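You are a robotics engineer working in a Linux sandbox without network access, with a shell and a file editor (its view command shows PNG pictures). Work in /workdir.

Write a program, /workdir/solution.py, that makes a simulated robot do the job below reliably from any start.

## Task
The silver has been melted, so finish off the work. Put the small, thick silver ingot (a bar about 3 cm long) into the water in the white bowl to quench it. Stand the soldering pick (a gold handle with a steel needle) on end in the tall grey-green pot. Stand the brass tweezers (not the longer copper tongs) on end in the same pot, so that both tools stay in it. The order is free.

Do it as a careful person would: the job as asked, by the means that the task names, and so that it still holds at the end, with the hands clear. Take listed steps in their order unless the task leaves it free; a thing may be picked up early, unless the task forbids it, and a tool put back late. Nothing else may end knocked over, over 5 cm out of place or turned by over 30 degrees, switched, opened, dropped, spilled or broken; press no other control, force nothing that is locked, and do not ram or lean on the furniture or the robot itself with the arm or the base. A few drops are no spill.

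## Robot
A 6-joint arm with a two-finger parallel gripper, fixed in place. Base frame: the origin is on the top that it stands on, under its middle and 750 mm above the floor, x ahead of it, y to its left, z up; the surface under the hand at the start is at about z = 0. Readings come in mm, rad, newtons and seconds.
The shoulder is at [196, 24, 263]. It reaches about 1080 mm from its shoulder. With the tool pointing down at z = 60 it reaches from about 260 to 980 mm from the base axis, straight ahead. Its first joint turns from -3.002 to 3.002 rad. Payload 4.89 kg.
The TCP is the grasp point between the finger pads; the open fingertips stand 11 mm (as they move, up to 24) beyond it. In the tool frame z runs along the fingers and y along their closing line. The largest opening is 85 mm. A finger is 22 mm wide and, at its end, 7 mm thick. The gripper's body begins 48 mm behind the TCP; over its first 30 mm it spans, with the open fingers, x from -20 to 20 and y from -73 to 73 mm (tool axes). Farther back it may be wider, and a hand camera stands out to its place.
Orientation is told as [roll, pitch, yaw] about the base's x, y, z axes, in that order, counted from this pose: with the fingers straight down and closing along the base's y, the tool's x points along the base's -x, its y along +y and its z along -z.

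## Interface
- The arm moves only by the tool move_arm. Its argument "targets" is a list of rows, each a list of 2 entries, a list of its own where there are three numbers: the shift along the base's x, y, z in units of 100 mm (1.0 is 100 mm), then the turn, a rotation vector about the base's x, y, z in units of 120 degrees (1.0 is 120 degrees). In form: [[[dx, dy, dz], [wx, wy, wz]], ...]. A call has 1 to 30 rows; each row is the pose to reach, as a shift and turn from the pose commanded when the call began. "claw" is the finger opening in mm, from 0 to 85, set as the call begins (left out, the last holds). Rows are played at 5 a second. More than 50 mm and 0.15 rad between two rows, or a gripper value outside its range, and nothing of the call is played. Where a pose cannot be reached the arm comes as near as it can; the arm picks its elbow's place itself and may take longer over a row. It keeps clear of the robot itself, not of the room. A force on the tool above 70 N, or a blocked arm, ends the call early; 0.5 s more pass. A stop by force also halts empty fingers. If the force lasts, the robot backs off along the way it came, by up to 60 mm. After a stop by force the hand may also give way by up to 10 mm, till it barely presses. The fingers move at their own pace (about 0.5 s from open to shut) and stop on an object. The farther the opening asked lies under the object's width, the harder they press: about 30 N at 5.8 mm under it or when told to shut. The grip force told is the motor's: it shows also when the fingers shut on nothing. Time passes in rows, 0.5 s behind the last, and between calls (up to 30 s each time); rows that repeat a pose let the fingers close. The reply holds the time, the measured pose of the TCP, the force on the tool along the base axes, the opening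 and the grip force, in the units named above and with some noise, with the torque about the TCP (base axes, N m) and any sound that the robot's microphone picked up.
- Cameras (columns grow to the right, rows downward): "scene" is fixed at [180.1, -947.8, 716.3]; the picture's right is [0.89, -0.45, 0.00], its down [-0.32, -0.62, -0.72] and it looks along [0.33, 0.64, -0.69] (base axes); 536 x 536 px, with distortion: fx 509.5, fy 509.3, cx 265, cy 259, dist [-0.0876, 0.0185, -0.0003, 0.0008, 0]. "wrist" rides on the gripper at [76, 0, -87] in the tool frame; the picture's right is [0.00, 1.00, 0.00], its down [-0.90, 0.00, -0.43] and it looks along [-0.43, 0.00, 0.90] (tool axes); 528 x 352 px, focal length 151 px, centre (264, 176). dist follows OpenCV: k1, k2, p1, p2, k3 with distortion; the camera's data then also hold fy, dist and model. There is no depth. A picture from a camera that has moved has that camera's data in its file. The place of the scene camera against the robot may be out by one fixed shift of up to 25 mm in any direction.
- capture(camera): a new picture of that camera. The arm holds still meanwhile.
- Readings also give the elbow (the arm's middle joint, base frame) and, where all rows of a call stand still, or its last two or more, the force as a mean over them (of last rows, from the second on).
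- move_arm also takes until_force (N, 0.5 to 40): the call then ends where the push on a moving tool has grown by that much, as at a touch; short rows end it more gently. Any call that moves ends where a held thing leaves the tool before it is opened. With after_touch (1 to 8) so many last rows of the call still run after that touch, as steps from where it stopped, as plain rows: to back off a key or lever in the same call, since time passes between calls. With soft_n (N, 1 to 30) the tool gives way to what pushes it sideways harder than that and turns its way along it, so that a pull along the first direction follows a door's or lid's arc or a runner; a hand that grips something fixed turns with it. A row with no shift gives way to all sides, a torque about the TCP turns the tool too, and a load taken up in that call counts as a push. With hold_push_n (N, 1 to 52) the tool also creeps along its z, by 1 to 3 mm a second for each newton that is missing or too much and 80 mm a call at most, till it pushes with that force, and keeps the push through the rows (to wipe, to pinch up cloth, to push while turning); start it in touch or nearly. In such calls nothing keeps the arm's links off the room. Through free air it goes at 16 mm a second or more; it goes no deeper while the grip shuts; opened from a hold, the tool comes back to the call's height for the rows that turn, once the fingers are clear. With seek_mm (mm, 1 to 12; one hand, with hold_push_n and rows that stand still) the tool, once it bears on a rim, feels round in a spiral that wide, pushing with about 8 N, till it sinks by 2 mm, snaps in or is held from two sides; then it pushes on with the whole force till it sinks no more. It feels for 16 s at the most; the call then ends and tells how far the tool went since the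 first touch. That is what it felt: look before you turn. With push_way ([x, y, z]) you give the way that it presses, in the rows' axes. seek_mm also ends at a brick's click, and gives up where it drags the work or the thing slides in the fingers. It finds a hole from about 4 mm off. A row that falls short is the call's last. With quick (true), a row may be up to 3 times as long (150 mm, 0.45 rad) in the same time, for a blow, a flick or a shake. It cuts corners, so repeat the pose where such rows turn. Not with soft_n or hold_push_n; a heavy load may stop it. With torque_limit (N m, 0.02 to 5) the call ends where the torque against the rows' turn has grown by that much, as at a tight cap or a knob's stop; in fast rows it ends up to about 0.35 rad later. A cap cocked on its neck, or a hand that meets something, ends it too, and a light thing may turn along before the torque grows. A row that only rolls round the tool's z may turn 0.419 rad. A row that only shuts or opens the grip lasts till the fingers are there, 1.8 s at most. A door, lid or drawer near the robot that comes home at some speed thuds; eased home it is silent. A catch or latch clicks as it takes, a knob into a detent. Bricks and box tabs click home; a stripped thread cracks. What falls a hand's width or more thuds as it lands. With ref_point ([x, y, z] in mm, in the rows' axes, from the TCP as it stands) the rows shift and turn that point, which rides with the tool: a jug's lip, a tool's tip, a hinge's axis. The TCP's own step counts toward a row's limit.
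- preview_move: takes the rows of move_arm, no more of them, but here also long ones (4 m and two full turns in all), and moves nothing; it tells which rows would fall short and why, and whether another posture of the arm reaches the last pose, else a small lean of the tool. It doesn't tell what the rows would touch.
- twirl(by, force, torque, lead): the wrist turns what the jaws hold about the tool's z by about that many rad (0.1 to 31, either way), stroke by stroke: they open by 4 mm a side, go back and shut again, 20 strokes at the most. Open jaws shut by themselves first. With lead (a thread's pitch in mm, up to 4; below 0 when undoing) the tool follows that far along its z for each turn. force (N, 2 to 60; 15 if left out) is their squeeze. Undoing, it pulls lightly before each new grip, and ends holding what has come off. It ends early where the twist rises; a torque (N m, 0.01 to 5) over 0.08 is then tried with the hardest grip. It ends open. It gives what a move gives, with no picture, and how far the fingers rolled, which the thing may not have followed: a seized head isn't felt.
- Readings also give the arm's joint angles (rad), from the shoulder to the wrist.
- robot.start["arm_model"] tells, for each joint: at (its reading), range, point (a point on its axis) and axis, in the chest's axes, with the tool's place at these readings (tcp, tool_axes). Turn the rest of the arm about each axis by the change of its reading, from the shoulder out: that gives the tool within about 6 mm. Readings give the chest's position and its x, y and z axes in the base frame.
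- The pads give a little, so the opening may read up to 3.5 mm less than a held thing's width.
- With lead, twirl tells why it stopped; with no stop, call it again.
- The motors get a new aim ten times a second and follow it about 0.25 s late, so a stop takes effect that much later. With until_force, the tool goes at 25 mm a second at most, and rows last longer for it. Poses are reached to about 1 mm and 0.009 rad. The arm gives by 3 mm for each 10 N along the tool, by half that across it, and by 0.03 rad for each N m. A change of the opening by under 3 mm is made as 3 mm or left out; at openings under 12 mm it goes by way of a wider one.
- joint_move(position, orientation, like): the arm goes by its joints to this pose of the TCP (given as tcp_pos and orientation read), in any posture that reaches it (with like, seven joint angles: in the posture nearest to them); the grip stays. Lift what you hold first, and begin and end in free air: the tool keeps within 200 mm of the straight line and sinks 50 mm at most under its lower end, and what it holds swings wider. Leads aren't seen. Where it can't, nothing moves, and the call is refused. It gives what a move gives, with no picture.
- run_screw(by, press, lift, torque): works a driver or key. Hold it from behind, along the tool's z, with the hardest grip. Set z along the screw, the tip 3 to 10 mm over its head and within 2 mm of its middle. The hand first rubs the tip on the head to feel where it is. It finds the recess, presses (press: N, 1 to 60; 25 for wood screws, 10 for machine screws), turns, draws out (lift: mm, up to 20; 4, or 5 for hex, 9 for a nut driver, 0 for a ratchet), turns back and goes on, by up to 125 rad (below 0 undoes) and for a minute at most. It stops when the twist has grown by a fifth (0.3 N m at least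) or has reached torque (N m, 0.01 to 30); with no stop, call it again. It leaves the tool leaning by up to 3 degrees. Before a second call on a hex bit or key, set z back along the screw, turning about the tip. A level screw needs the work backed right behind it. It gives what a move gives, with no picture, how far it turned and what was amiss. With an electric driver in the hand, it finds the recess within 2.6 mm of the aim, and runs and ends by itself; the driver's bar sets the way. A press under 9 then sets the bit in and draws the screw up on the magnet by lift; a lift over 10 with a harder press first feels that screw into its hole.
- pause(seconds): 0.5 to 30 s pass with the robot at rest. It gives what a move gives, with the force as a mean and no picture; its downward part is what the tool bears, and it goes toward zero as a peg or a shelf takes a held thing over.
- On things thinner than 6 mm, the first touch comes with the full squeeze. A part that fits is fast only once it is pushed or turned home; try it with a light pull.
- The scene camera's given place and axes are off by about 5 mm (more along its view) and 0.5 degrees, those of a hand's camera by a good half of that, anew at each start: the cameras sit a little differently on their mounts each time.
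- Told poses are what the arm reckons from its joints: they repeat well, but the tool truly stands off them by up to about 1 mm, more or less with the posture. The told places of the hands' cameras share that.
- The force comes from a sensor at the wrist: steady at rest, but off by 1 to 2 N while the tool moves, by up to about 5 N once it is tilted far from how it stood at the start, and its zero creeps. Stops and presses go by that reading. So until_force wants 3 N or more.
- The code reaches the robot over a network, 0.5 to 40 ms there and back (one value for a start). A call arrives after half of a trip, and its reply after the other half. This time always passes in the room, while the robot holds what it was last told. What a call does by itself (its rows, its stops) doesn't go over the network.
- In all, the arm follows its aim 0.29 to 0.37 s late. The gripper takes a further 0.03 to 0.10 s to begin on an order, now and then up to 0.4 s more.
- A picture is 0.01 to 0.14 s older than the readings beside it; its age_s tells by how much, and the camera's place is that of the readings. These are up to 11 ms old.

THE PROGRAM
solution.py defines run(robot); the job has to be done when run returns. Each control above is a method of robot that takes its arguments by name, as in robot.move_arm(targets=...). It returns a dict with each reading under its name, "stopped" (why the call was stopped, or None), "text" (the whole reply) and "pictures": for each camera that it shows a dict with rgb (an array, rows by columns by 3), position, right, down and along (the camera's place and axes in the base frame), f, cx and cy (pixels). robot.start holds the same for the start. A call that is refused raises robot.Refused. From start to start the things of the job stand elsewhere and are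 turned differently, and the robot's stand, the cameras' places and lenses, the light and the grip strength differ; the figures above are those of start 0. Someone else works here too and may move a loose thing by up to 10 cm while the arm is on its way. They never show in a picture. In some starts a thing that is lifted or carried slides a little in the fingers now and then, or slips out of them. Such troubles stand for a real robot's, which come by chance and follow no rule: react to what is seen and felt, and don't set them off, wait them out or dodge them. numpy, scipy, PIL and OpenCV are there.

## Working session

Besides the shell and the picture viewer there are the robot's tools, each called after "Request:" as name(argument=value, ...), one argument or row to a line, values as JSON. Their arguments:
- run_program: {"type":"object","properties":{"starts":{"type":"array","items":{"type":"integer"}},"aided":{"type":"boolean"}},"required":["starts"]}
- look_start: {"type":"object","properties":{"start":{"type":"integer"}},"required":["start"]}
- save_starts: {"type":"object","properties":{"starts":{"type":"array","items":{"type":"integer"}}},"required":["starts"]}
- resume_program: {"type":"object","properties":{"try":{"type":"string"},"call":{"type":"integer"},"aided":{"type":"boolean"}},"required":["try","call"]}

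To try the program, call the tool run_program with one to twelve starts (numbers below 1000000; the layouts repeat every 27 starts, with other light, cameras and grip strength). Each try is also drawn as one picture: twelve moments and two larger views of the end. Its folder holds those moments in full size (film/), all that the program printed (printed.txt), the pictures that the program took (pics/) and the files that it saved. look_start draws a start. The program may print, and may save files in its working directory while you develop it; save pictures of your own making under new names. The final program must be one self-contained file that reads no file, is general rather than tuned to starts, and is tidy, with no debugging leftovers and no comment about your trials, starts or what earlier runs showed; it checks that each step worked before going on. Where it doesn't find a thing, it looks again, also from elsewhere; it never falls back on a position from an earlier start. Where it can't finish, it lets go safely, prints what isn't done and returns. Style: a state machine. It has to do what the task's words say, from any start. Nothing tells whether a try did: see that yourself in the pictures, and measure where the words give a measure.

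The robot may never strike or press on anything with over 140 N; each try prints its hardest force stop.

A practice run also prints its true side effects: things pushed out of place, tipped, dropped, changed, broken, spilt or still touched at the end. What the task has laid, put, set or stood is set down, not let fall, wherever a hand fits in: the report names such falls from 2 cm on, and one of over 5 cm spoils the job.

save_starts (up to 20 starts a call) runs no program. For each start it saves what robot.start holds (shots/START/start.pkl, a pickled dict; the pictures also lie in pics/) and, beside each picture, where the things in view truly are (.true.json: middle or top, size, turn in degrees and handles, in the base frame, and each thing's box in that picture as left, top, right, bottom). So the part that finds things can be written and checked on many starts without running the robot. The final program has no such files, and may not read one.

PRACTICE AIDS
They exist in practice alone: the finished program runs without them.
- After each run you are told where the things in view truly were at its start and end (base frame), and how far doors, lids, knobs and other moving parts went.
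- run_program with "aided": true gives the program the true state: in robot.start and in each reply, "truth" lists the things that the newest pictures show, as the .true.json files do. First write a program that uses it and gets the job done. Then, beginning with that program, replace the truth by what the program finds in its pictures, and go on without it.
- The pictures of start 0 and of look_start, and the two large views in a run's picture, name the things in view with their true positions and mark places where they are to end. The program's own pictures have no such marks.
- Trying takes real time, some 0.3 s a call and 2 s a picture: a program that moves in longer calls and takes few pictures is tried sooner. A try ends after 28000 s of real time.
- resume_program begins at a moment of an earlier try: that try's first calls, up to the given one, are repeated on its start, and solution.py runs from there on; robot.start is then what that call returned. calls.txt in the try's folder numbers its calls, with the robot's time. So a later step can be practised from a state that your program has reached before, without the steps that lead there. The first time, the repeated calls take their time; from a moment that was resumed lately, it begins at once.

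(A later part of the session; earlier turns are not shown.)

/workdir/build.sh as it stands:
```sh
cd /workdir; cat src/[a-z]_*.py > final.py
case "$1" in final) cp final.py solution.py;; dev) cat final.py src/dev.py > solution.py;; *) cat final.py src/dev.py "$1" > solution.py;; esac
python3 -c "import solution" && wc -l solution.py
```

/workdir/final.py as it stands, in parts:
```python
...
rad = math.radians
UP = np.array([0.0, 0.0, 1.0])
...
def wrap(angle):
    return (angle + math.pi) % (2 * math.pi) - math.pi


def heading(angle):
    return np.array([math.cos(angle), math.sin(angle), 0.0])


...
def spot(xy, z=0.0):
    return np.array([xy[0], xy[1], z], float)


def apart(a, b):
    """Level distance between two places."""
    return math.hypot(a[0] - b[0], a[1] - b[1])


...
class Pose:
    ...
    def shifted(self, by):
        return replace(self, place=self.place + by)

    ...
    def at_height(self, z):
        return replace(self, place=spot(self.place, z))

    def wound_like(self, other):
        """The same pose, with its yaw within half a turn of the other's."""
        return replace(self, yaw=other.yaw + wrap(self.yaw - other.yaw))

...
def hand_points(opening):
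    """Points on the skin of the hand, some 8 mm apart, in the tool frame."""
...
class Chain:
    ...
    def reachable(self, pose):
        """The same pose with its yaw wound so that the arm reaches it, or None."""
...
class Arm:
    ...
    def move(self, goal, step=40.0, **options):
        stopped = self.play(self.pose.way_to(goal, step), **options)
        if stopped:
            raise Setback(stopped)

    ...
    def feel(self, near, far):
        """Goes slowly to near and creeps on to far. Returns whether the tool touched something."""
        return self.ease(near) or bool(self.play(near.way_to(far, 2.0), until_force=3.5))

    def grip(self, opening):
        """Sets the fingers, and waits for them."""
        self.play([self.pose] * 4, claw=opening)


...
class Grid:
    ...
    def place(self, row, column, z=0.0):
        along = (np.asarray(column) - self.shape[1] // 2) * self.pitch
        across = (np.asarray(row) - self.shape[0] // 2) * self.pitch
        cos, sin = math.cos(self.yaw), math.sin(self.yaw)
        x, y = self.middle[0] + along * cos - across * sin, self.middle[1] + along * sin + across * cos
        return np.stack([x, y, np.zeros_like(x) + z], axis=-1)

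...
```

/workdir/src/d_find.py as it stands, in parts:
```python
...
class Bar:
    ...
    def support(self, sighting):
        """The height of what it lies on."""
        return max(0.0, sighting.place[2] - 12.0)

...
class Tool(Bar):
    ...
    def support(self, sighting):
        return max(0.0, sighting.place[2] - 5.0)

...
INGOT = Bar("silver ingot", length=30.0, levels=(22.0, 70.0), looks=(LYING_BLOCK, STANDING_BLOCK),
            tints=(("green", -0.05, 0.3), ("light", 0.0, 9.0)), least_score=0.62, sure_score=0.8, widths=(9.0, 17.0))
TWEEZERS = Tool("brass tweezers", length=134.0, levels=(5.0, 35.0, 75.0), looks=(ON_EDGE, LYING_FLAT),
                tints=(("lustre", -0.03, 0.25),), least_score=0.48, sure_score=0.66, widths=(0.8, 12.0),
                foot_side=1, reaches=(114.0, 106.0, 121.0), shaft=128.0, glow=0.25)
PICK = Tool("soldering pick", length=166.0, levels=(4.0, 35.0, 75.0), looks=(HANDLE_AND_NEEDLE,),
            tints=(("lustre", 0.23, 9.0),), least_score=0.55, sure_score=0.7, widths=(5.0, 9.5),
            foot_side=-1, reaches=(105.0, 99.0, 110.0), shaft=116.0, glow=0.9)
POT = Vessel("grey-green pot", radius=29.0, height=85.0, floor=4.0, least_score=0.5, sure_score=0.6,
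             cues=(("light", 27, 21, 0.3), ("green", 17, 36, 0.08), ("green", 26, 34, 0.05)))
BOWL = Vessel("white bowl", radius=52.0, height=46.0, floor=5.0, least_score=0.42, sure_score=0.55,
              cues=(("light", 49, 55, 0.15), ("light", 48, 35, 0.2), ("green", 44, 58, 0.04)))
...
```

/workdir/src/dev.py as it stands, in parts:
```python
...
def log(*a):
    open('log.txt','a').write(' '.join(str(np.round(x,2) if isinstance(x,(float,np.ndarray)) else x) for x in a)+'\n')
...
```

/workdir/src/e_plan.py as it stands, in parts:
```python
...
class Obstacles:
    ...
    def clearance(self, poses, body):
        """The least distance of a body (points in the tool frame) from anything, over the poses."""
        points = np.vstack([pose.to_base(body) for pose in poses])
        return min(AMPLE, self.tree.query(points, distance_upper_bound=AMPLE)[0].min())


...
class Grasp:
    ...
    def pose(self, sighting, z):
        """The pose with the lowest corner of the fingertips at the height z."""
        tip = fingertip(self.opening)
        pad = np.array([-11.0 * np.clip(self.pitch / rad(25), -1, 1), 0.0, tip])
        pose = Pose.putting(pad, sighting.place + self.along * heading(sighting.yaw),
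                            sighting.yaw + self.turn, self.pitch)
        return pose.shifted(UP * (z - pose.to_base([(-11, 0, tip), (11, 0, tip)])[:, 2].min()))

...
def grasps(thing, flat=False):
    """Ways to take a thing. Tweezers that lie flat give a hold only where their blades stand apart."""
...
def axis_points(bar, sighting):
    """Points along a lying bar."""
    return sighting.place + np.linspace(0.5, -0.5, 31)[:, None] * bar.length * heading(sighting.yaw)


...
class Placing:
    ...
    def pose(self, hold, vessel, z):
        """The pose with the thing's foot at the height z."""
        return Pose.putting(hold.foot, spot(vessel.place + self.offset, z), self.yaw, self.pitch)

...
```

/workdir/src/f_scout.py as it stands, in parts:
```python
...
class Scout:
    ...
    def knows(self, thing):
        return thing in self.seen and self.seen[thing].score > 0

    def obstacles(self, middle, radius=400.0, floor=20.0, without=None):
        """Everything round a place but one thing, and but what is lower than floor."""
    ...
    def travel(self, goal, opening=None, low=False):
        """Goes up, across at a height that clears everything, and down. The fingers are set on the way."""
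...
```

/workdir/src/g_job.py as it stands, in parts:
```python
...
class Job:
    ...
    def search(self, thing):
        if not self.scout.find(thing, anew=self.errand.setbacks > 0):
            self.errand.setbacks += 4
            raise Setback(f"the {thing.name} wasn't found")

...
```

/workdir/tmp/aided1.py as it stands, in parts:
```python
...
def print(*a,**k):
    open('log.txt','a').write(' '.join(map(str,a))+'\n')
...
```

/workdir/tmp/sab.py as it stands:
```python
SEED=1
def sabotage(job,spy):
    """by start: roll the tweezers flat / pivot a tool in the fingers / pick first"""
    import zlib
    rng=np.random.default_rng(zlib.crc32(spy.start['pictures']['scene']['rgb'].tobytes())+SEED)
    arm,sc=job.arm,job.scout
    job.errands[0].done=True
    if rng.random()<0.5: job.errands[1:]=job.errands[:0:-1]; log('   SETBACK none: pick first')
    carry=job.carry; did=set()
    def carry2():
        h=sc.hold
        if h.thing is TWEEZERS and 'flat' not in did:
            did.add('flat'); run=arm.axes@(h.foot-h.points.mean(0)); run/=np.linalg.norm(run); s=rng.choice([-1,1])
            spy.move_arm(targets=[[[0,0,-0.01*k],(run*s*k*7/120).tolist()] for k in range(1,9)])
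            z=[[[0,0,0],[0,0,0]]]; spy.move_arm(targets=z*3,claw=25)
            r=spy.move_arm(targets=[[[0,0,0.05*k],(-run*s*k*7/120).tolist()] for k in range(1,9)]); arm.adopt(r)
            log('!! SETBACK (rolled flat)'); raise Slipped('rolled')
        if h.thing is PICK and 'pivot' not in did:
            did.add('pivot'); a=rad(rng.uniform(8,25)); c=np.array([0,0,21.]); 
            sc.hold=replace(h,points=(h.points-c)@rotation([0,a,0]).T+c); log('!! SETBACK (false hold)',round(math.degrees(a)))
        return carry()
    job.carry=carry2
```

Request:
run_program(
  starts=[100,102,104,105],
  aided=true,
)

```text
start 100: the program ran to its end; ended at 227 s after 153 calls; force stops 0; side effects: none; picture: runs/019_start100/film.png
truly, at the start (base frame, mm): silver ingot middle [580.0, -640.0, 26.0], turned 0.0 degrees; quench bowl middle [705.0, -549.0, 23.0], turned 97.0 degrees; soldering pick middle [423.0, -516.0, 4.0], turned 133.0 degrees; brush pot middle [554.0, -363.0, 43.0], turned -91.0 degrees; brass tweezers middle [379.0, -510.0, 5.0], turned 136.0 degrees; third hand swivel middle [329.0, -340.0, 68.0], turned to 0.0 degrees (shut -80.0, open 80.0); third hand arm middle [299.0, -360.0, 69.0], turned to 0.0 degrees (shut -25.0, open 50.0); third hand jaw middle [261.0, -370.0, 76.0], turned to -0.0 degrees (shut 0.0, open 10.0); torch igniter button middle [675.0, -365.0, 147.0], slid to -0.0 (shut 0.0, open 5.0); silver star plate middle [424.0, -464.0, 0.0], turned 0.0 degrees; silver star plate middle [456.0, -486.0, 0.0], turned 0.0 degrees; silver star plate middle [485.0, -480.0, 0.0], turned 0.0 degrees; brass tweezers arm middle [373.0, -511.0, 5.0], turned to -0.0 degrees (shut 0.0, open 4.0); third hand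 stand middle [328.0, -340.0, 31.0], turned 0.0 degrees; lilac case lid middle [503.0, -222.0, 72.0], turned to -0.0 degrees (shut 0.0, open 105.0); torch gas knob middle [700.0, -365.0, 125.0], turned to 0.0 degrees (shut 0.0, open 120.0)
truly, at the end (base frame, mm): silver ingot middle [580.0, -640.0, 26.0], turned 0.0 degrees; quench bowl middle [705.0, -549.0, 23.0], turned 97.0 degrees; soldering pick middle [535.0, -361.0, 82.0], turned 157.0 degrees; brush pot middle [554.0, -363.0, 43.0], turned -91.0 degrees; brass tweezers middle [563.0, -365.0, 64.0], turned 138.0 degrees; torch igniter button middle [675.0, -365.0, 147.0], slid to -0.0 (shut 0.0, open 5.0); torch gas knob middle [700.0, -365.0, 125.0], turned to 0.0 degrees (shut 0.0, open 120.0); brass tweezers arm middle [558.0, -366.0, 60.0], turned to 0.0 degrees (shut 0.0, open 4.0); butane blowtorch middle [659.0, -365.0, 72.0], turned 0.0 degrees; lilac case lid middle [503.0, -222.0, 72.0], turned to -0.0 degrees (shut 0.0, open 105.0); lilac case middle [503.0, -222.0, 34.0], turned 0.0 degrees; third hand swivel middle [329.0, -340.0, 68.0], turned to 0.0 degrees (shut -80.0, open 80.0); wide silver ring middle [780.0, -390.0, 10.0], turned 0.0 degrees; butane can middle [800.0, -180.0, 83.0], turned 0.0 degrees; steel heat shield middle [355.0, -239.0, 35.0], turned 0.0 degrees; silver star plate middle [424.0, -464.0, 0.0], turned 0.0 degrees
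truly, parts that move: third hand swivel turns from -80 (shut) to 80 (open) degrees: 0 at the start, 0 to 0 on the way, 0 at the end; third hand arm turns from -25 (shut) to 50 (open) degrees: 0 at the start, 0 to 0 on the way, 0 at the end; third hand jaw turns from 0 (shut) to 10 (open) degrees: -0 at the start, -0 to -0 on the way, -0 at the end; torch igniter button slides from 0 (shut) to 5 (open) mm: -0 at the start, -0 to -0 on the way, -0 at the end; brass tweezers arm turns from 0 (shut) to 4 (open) degrees: -0 at the start, -0 to 3.6 on the way, 0 at the end; lilac case lid turns from 0 (shut) to 105 (open) degrees: -0 at the start, -0 to -0 on the way, -0 at the end; torch gas knob turns from 0 (shut) to 120 (open) degrees: 0 at the start, 0 to 0 on the way, 0 at the end; first silver bezel strip bend turns from 0 (shut) to 80 (open) degrees: 0 at the start, 0 to 0 on the way, 0 at the end

start 102: the program ran to its end; ended at 327 s after 212 calls; force stops 0; side effects: none; picture: runs/019_start102/film.png
truly, at the start (base frame, mm): silver ingot middle [480.0, -640.0, 26.0], turned 0.0 degrees; quench bowl middle [606.0, -573.0, 23.0], turned 88.0 degrees; soldering pick middle [323.0, -516.0, 4.0], turned 133.0 degrees; brush pot middle [467.0, -401.0, 43.0], turned 175.0 degrees; brass tweezers middle [279.0, -510.0, 5.0], turned 136.0 degrees; torch igniter button middle [575.0, -365.0, 147.0], slid to -0.0 (shut 0.0, open 5.0); lilac case lid middle [403.0, -222.0, 72.0], turned to -0.0 degrees (shut 0.0, open 105.0); torch gas knob middle [600.0, -365.0, 125.0], turned to 0.0 degrees (shut 0.0, open 120.0); butane can middle [700.0, -180.0, 83.0], turned 0.0 degrees; lilac case middle [403.0, -222.0, 34.0], turned 0.0 degrees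; butane blowtorch middle [559.0, -365.0, 72.0], turned 0.0 degrees; steel heat shield middle [255.0, -239.0, 35.0], turned 0.0 degrees; third hand swivel middle [229.0, -340.0, 68.0], turned to 0.0 degrees (shut -80.0, open 80.0); wide silver ring middle [680.0, -390.0, 10.0], turned 0.0 degrees; ring cone middle [800.0, -200.0, 39.0], turned 0.0 degrees; third hand arm middle [199.0, -360.0, 69.0], turned to 0.0 degrees (shut -25.0, open 50.0)
truly, at the end (base frame, mm): silver ingot middle [480.0, -640.0, 26.0], turned 0.0 degrees; quench bowl middle [606.0, -573.0, 23.0], turned 88.0 degrees; soldering pick middle [475.0, -382.0, 85.0], turned 62.0 degrees; brush pot middle [467.0, -401.0, 43.0], turned 175.0 degrees; brass tweezers middle [464.0, -386.0, 67.0], turned 71.0 degrees; torch igniter button middle [575.0, -365.0, 147.0], slid to -0.0 (shut 0.0, open 5.0); brass tweezers arm middle [464.0, -388.0, 72.0], turned to -0.0 degrees (shut 0.0, open 4.0); torch gas knob middle [600.0, -365.0, 125.0], turned to 0.0 degrees (shut 0.0, open 120.0); butane blowtorch middle [559.0, -365.0, 72.0], turned 0.0 degrees; lilac case lid middle [403.0, -222.0, 72.0], turned to -0.0 degrees (shut 0.0, open 105.0); silver star plate middle [385.0, -480.0, 0.0], turned 0.0 degrees; third hand swivel middle [229.0, -340.0, 68.0], turned to 0.0 degrees (shut -80.0, open 80.0); lilac case middle [403.0, -222.0, 34.0], turned 0.0 degrees; silver star plate middle [356.0, -486.0, 0.0], turned 0.0 degrees; silver star plate middle [324.0, -464.0, 0.0], turned 0.0 degrees; third hand arm middle [199.0, -360.0, 69.0], turned to 0.0 degrees (shut -25.0, open 50.0)
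truly, parts that move: torch igniter button slides from 0 (shut) to 5 (open) mm: -0 at the start, -0 to -0 on the way, -0 at the end; lilac case lid turns from 0 (shut) to 105 (open) degrees: -0 at the start, -0 to -0 on the way, -0 at the end; torch gas knob turns from 0 (shut) to 120 (open) degrees: 0 at the start, 0 to 0 on the way, 0 at the end; third hand swivel turns from -80 (shut) to 80 (open) degrees: 0 at the start, 0 to 0 on the way, 0 at the end; third hand arm turns from -25 (shut) to 50 (open) degrees: 0 at the start, 0 to 0 on the way, 0 at the end; brass tweezers arm turns from 0 (shut) to 4 (open) degrees: -0 at the start, -0 to 0.8 on the way, -0 at the end; third hand jaw turns from 0 (shut) to 10 (open) degrees: -0 at the start, -0 to -0 on the way, -0 at the end; third silver bezel strip bend turns from 0 (shut) to 80 (open) degrees: 0 at the start, 0 to 0 on the way, 0 at the end

start 104: the program ran to its end; ended at 381 s after 276 calls; force stops 0; side effects: none; picture: runs/019_start104/film.png
truly, at the start (base frame, mm): silver ingot middle [480.0, -640.0, 26.0], turned 0.0 degrees; quench bowl middle [611.0, -584.0, 23.0], turned -17.0 degrees; soldering pick middle [323.0, -516.0, 4.0], turned 133.0 degrees; brush pot middle [445.0, -524.0, 43.0], turned -35.0 degrees; brass tweezers middle [279.0, -510.0, 5.0], turned 136.0 degrees; lilac case lid middle [403.0, -222.0, 72.0], turned to -0.0 degrees (shut 0.0, open 105.0); torch igniter button middle [575.0, -365.0, 147.0], slid to -0.0 (shut 0.0, open 5.0); lilac case middle [403.0, -222.0, 34.0], turned 0.0 degrees; steel heat shield middle [255.0, -239.0, 35.0], turned 0.0 degrees; torch gas knob middle [600.0, -365.0, 125.0], turned to 0.0 degrees (shut 0.0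, open 120.0); third hand swivel middle [229.0, -340.0, 68.0], turned to 0.0 degrees (shut -80.0, open 80.0); butane blowtorch middle [559.0, -365.0, 72.0], turned 0.0 degrees; third hand arm middle [199.0, -360.0, 69.0], turned to 0.0 degrees (shut -25.0, open 50.0); butane can middle [700.0, -180.0, 83.0], turned 0.0 degrees
truly, at the end (base frame, mm): silver ingot middle [480.0, -640.0, 26.0], turned 0.0 degrees; quench bowl middle [611.0, -584.0, 23.0], turned -17.0 degrees; soldering pick middle [459.0, -507.0, 83.0], turned 90.0 degrees; brush pot middle [450.0, -525.0, 43.0], turned -32.0 degrees; brass tweezers middle [450.0, -511.0, 69.0], turned 88.0 degrees; brass tweezers arm middle [451.0, -506.0, 72.0], turned to -0.0 degrees (shut 0.0, open 4.0); torch igniter button middle [575.0, -365.0, 147.0], slid to -0.0 (shut 0.0, open 5.0); thin silver offcut middle [414.0, -503.0, 0.0], turned 0.0 degrees; silver star plate middle [385.0, -480.0, 0.0], turned 0.0 degrees; silver star plate middle [356.0, -486.0, 0.0], turned 0.0 degrees; torch gas knob middle [600.0, -365.0, 125.0], turned to 0.0 degrees (shut 0.0, open 120.0); fourth silver bezel strip bend middle [359.0, -592.0, 2.0], turned to 0.0 degrees (shut 0.0, open 80.0); silver star plate middle [324.0, -463.0, 0.0], turned 0.0 degrees; third silver bezel strip bend middle [346.0, -598.0, 1.0], turned to 0.0 degrees (shut 0.0, open 80.0); second silver bezel strip bend middle [330.0, -605.0, 0.0], turned to 0.0 degrees (shut 0.0, open 80.0); butane blowtorch middle [559.0, -365.0, 72.0], turned 0.0 degrees
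truly, parts that move: lilac case lid turns from 0 (shut) to 105 (open) degrees: -0 at the start, -0 to -0 on the way, -0 at the end; torch igniter button slides from 0 (shut) to 5 (open) mm: -0 at the start, -0 to -0 on the way, -0 at the end; torch gas knob turns from 0 (shut) to 120 (open) degrees: 0 at the start, 0 to 0 on the way, 0 at the end; third hand swivel turns from -80 (shut) to 80 (open) degrees: 0 at the start, 0 to 0 on the way, 0 at the end; third hand arm turns from -25 (shut) to 50 (open) degrees: 0 at the start, 0 to 0 on the way, 0 at the end; fourth silver bezel strip bend turns from 0 (shut) to 80 (open) degrees: 0 at the start, 0 to 0 on the way, 0 at the end; third silver bezel strip bend turns from 0 (shut) to 80 (open) degrees: 0 at the start, 0 to 0 on the way, 0 at the end; brass tweezers arm turns from 0 (shut) to 4 (open) degrees: -0 at the start, -0 to 2.1 on the way, -0 at the end

start 105: the program ran to its end; ended at 340 s after 241 calls; force stops 0; side effects: none; picture: runs/019_start105/film.png
truly, at the start (base frame, mm): silver ingot middle [480.0, -640.0, 26.0], turned 0.0 degrees; quench bowl middle [607.0, -637.0, 23.0], turned -179.0 degrees; soldering pick middle [323.0, -516.0, 4.0], turned 133.0 degrees; brush pot middle [510.0, -461.0, 43.0], turned 21.0 degrees; brass tweezers middle [279.0, -510.0, 5.0], turned 136.0 degrees; torch igniter button middle [575.0, -365.0, 147.0], slid to -0.0 (shut 0.0, open 5.0); torch gas knob middle [600.0, -365.0, 125.0], turned to 0.0 degrees (shut 0.0, open 120.0); butane blowtorch middle [559.0, -365.0, 72.0], turned 0.0 degrees; lilac case lid middle [403.0, -222.0, 72.0], turned to -0.0 degrees (shut 0.0, open 105.0); lilac case middle [403.0, -222.0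, 34.0], turned 0.0 degrees; butane can middle [700.0, -180.0, 83.0], turned 0.0 degrees; wide silver ring middle [680.0, -390.0, 10.0], turned 0.0 degrees; narrow silver ring middle [680.0, -435.0, 7.0], turned 0.0 degrees; silver star plate middle [385.0, -480.0, 0.0], turned 0.0 degrees; thin silver offcut middle [414.0, -503.0, 0.0], turned 0.0 degrees; third hand swivel middle [229.0, -340.0, 68.0], turned to 0.0 degrees (shut -80.0, open 80.0)
truly, at the end (base frame, mm): silver ingot middle [480.0, -640.0, 26.0], turned 0.0 degrees; quench bowl middle [607.0, -637.0, 23.0], turned -179.0 degrees; soldering pick middle [494.0, -451.0, 83.0], turned 172.0 degrees; brush pot middle [510.0, -462.0, 43.0], turned 20.0 degrees; brass tweezers middle [501.0, -461.0, 63.0], turned 163.0 degrees; torch igniter button middle [575.0, -365.0, 147.0], slid to -0.0 (shut 0.0, open 5.0); brass tweezers arm middle [503.0, -462.0, 68.0], turned to -0.0 degrees (shut 0.0, open 4.0); torch gas knob middle [600.0, -365.0, 125.0], turned to 0.0 degrees (shut 0.0, open 120.0); butane blowtorch middle [559.0, -365.0, 72.0], turned 0.0 degrees; thin silver offcut middle [414.0, -503.0, 0.0], turned 0.0 degrees; short silver wire middle [399.0, -517.0, 0.0], turned 0.0 degrees; silver star plate middle [385.0, -480.0, 0.0], turned 0.0 degrees; charcoal block middle [480.0, -640.0, 10.0], turned 0.0 degrees; silver star plate middle [356.0, -486.0, 0.0], turned 0.0 degrees; fourth silver bezel strip bend middle [359.0, -592.0, 2.0], turned to 0.0 degrees (shut 0.0, open 80.0); silver star plate middle [324.0, -464.0, 0.0], turned 0.0 degrees
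truly, parts that move: torch igniter button slides from 0 (shut) to 5 (open) mm: -0 at the start, -0 to -0 on the way, -0 at the end; torch gas knob turns from 0 (shut) to 120 (open) degrees: 0 at the start, 0 to 0 on the way, 0 at the end; lilac case lid turns from 0 (shut) to 105 (open) degrees: -0 at the start, -0 to -0 on the way, -0 at the end; third hand swivel turns from -80 (shut) to 80 (open) degrees: 0 at the start, 0 to 0 on the way, 0 at the end; fourth silver bezel strip bend turns from 0 (shut) to 80 (open) degrees: 0 at the start, 0 to 0 on the way, 0 at the end; third silver bezel strip bend turns from 0 (shut) to 80 (open) degrees: 0 at the start, 0 to 0 on the way, 0 at the end; brass tweezers arm turns from 0 (shut) to 4 (open) degrees: -0 at the start, -0 to 1.2 on the way, -0 at the end; first silver bezel strip bend turns from 0 (shut) to 80 (open) degrees: 0 at the start, 0 to 0 on the way, 0 at the end
```

```bash
cd /workdir && python3 - <<'EOF'
import glob,re
n=0
for f in sorted(glob.glob('/workdir/runs/01[0-9]*/log.txt')):
    first={}
    for l in open(f):
        m=re.search(r'found (silver|brass|soldering) \w+ \[\s*(\S+)\s+(\S+)',l)
        if m: first.setdefault(m[1],(float(m[2]),float(m[3])))
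    ref={'silver':(480,-640),'brass':(279,-510),'soldering':(323,-516)}
    d={k:(round(v[0]-ref[k][0]),round(v[1]-ref[k][1])) for k,v in first.items()}
    n+=1
    if d and (max(abs(v[1]) for v in d.values())>12 or max(v[0] for v in d.values())-min(v[0] for v in d.values())>16): print(f,d)
print(n,'logs')
EOF
cat > tmp/sab3.py <<'EOF'

def sabotage(job,spy):
    """someone else moves a thing: done with the robot's own hand, then the program's memory is put back"""
    import zlib
    rng=np.random.default_rng(zlib.crc32(spy.start['pictures']['scene']['rgb'].tobytes())+SEED)
    arm,sc=job.arm,job.scout
    what=WHAT[int(rng.integers(len(WHAT)))]; done=[]
    def shove(thing):
        back=arm.pose; op=arm.opening; s=sc.seen[thing]
        for _ in range(200):
            by=rng.uniform(45,100)*heading(rng.uniform(0,6.3)); to=s.place+by
            r={POT:29,BOWL:52,INGOT:18}.get(thing,6); pts=spot(to,6)[None] if thing in (POT,BOWL,INGOT) else axis_points(thing,replace(s,place=to))
            ob=sc.obstacles(to,floor=12,without=thing)
            if ob.tree.query(pts)[0].min()>r+14 and pts[:,1].min()>-680+r and (thing not in (POT,BOWL) or apart(to,(sc.seen[POT if thing is BOWL else BOWL].place if sc.knows(POT) and sc.knows(BOWL) else (0,0)))>100) and (thing not in (POT,BOWL) or to[0]>spy.truth['soldering pick']['centre'][0]+120 or to[1]>-420): 
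                if thing in (POT,BOWL):
                    ok=None
                    for yaw in np.arange(0,6.28,0.26):
                        p=arm.chain.reachable(Pose(spot(s.place+(0 if thing is POT else 50)*heading(yaw+rad(90)),70 if thing is POT else 50),yaw,0.))
                        if p and ob.clearance([p,p.shifted(by),p.shifted(by/2)],hand_points(80 if thing is POT else 25))>15: ok=p; break
                    if ok: break
                else: break
        else: log('   SETBACK none: nowhere to move',thing.name); return
        if thing in (POT,BOWL):
            sc.travel(ok,80. if thing is POT else 25.); arm.grip(0.); arm.move(ok.shifted(UP*5),step=2.); arm.move(ok.shifted(by+UP*5),step=5.); arm.move(ok.shifted(by),step=1.); arm.grip(80. if thing is POT else 25.)
        else:
            g=grasps(thing)[0] if thing is not INGOT else min(grasps(thing),key=lambda g:g.cost+abs(wrap(s.yaw+g.turn-arm.pose.yaw))*.1); z=thing.support(s)
            sc.travel(arm.chain.reachable(g.pose(s,z+40)),g.opening); arm.feel(*(g.pose(s,h).wound_like(arm.pose) for h in (z+8,-6))); arm.move(arm.pose.shifted(UP)); arm.grip(0.)
            t=replace(s,place=to,yaw=s.yaw+rng.uniform(-.2,.2)); arm.move(g.pose(s,z+25).wound_like(arm.pose),step=10.); arm.move(g.pose(t,z+25).wound_like(arm.pose),step=15.); arm.feel(*(g.pose(t,h).wound_like(arm.pose) for h in (8,-6))); arm.grip(g.opening+2)
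        arm.move(arm.pose.at_height(230.)); arm.move(back.at_height(max(230.,back.place[2])),claw=op); arm.move(back)
        log('!! SETBACK (someone moved)',thing.name,by)
    take=job.take
    def take2():
        t=job.errand.thing
        if not done and ((what=='ingot' and t is INGOT) or (what=='bowl' and t is INGOT) or (what in('tweezers','pot') and t is TWEEZERS) or (what=='pick' and t is PICK)):
            done.append(1); shove({'bowl':BOWL,'pot':POT}.get(what,t))
        return take()
    job.take=take2
    if what in ('ingot','bowl'): job.errands[1].done=job.errands[2].done=True
    else: job.errands[0].done=True
EOF
(echo "SEED,WHAT=1,['ingot','bowl','tweezers','pot','pick','pot']"; cat tmp/sab3.py) > tmp/sab.py; bash build.sh tmp/sab.py
```

```text
/workdir/runs/011_start26/log.txt {'silver': (487, 428)}
/workdir/runs/012_start25/log.txt {'silver': (458, 187), 'brass': (2, -2), 'soldering': (1, 0)}
57 logs
1572 solution.py
```

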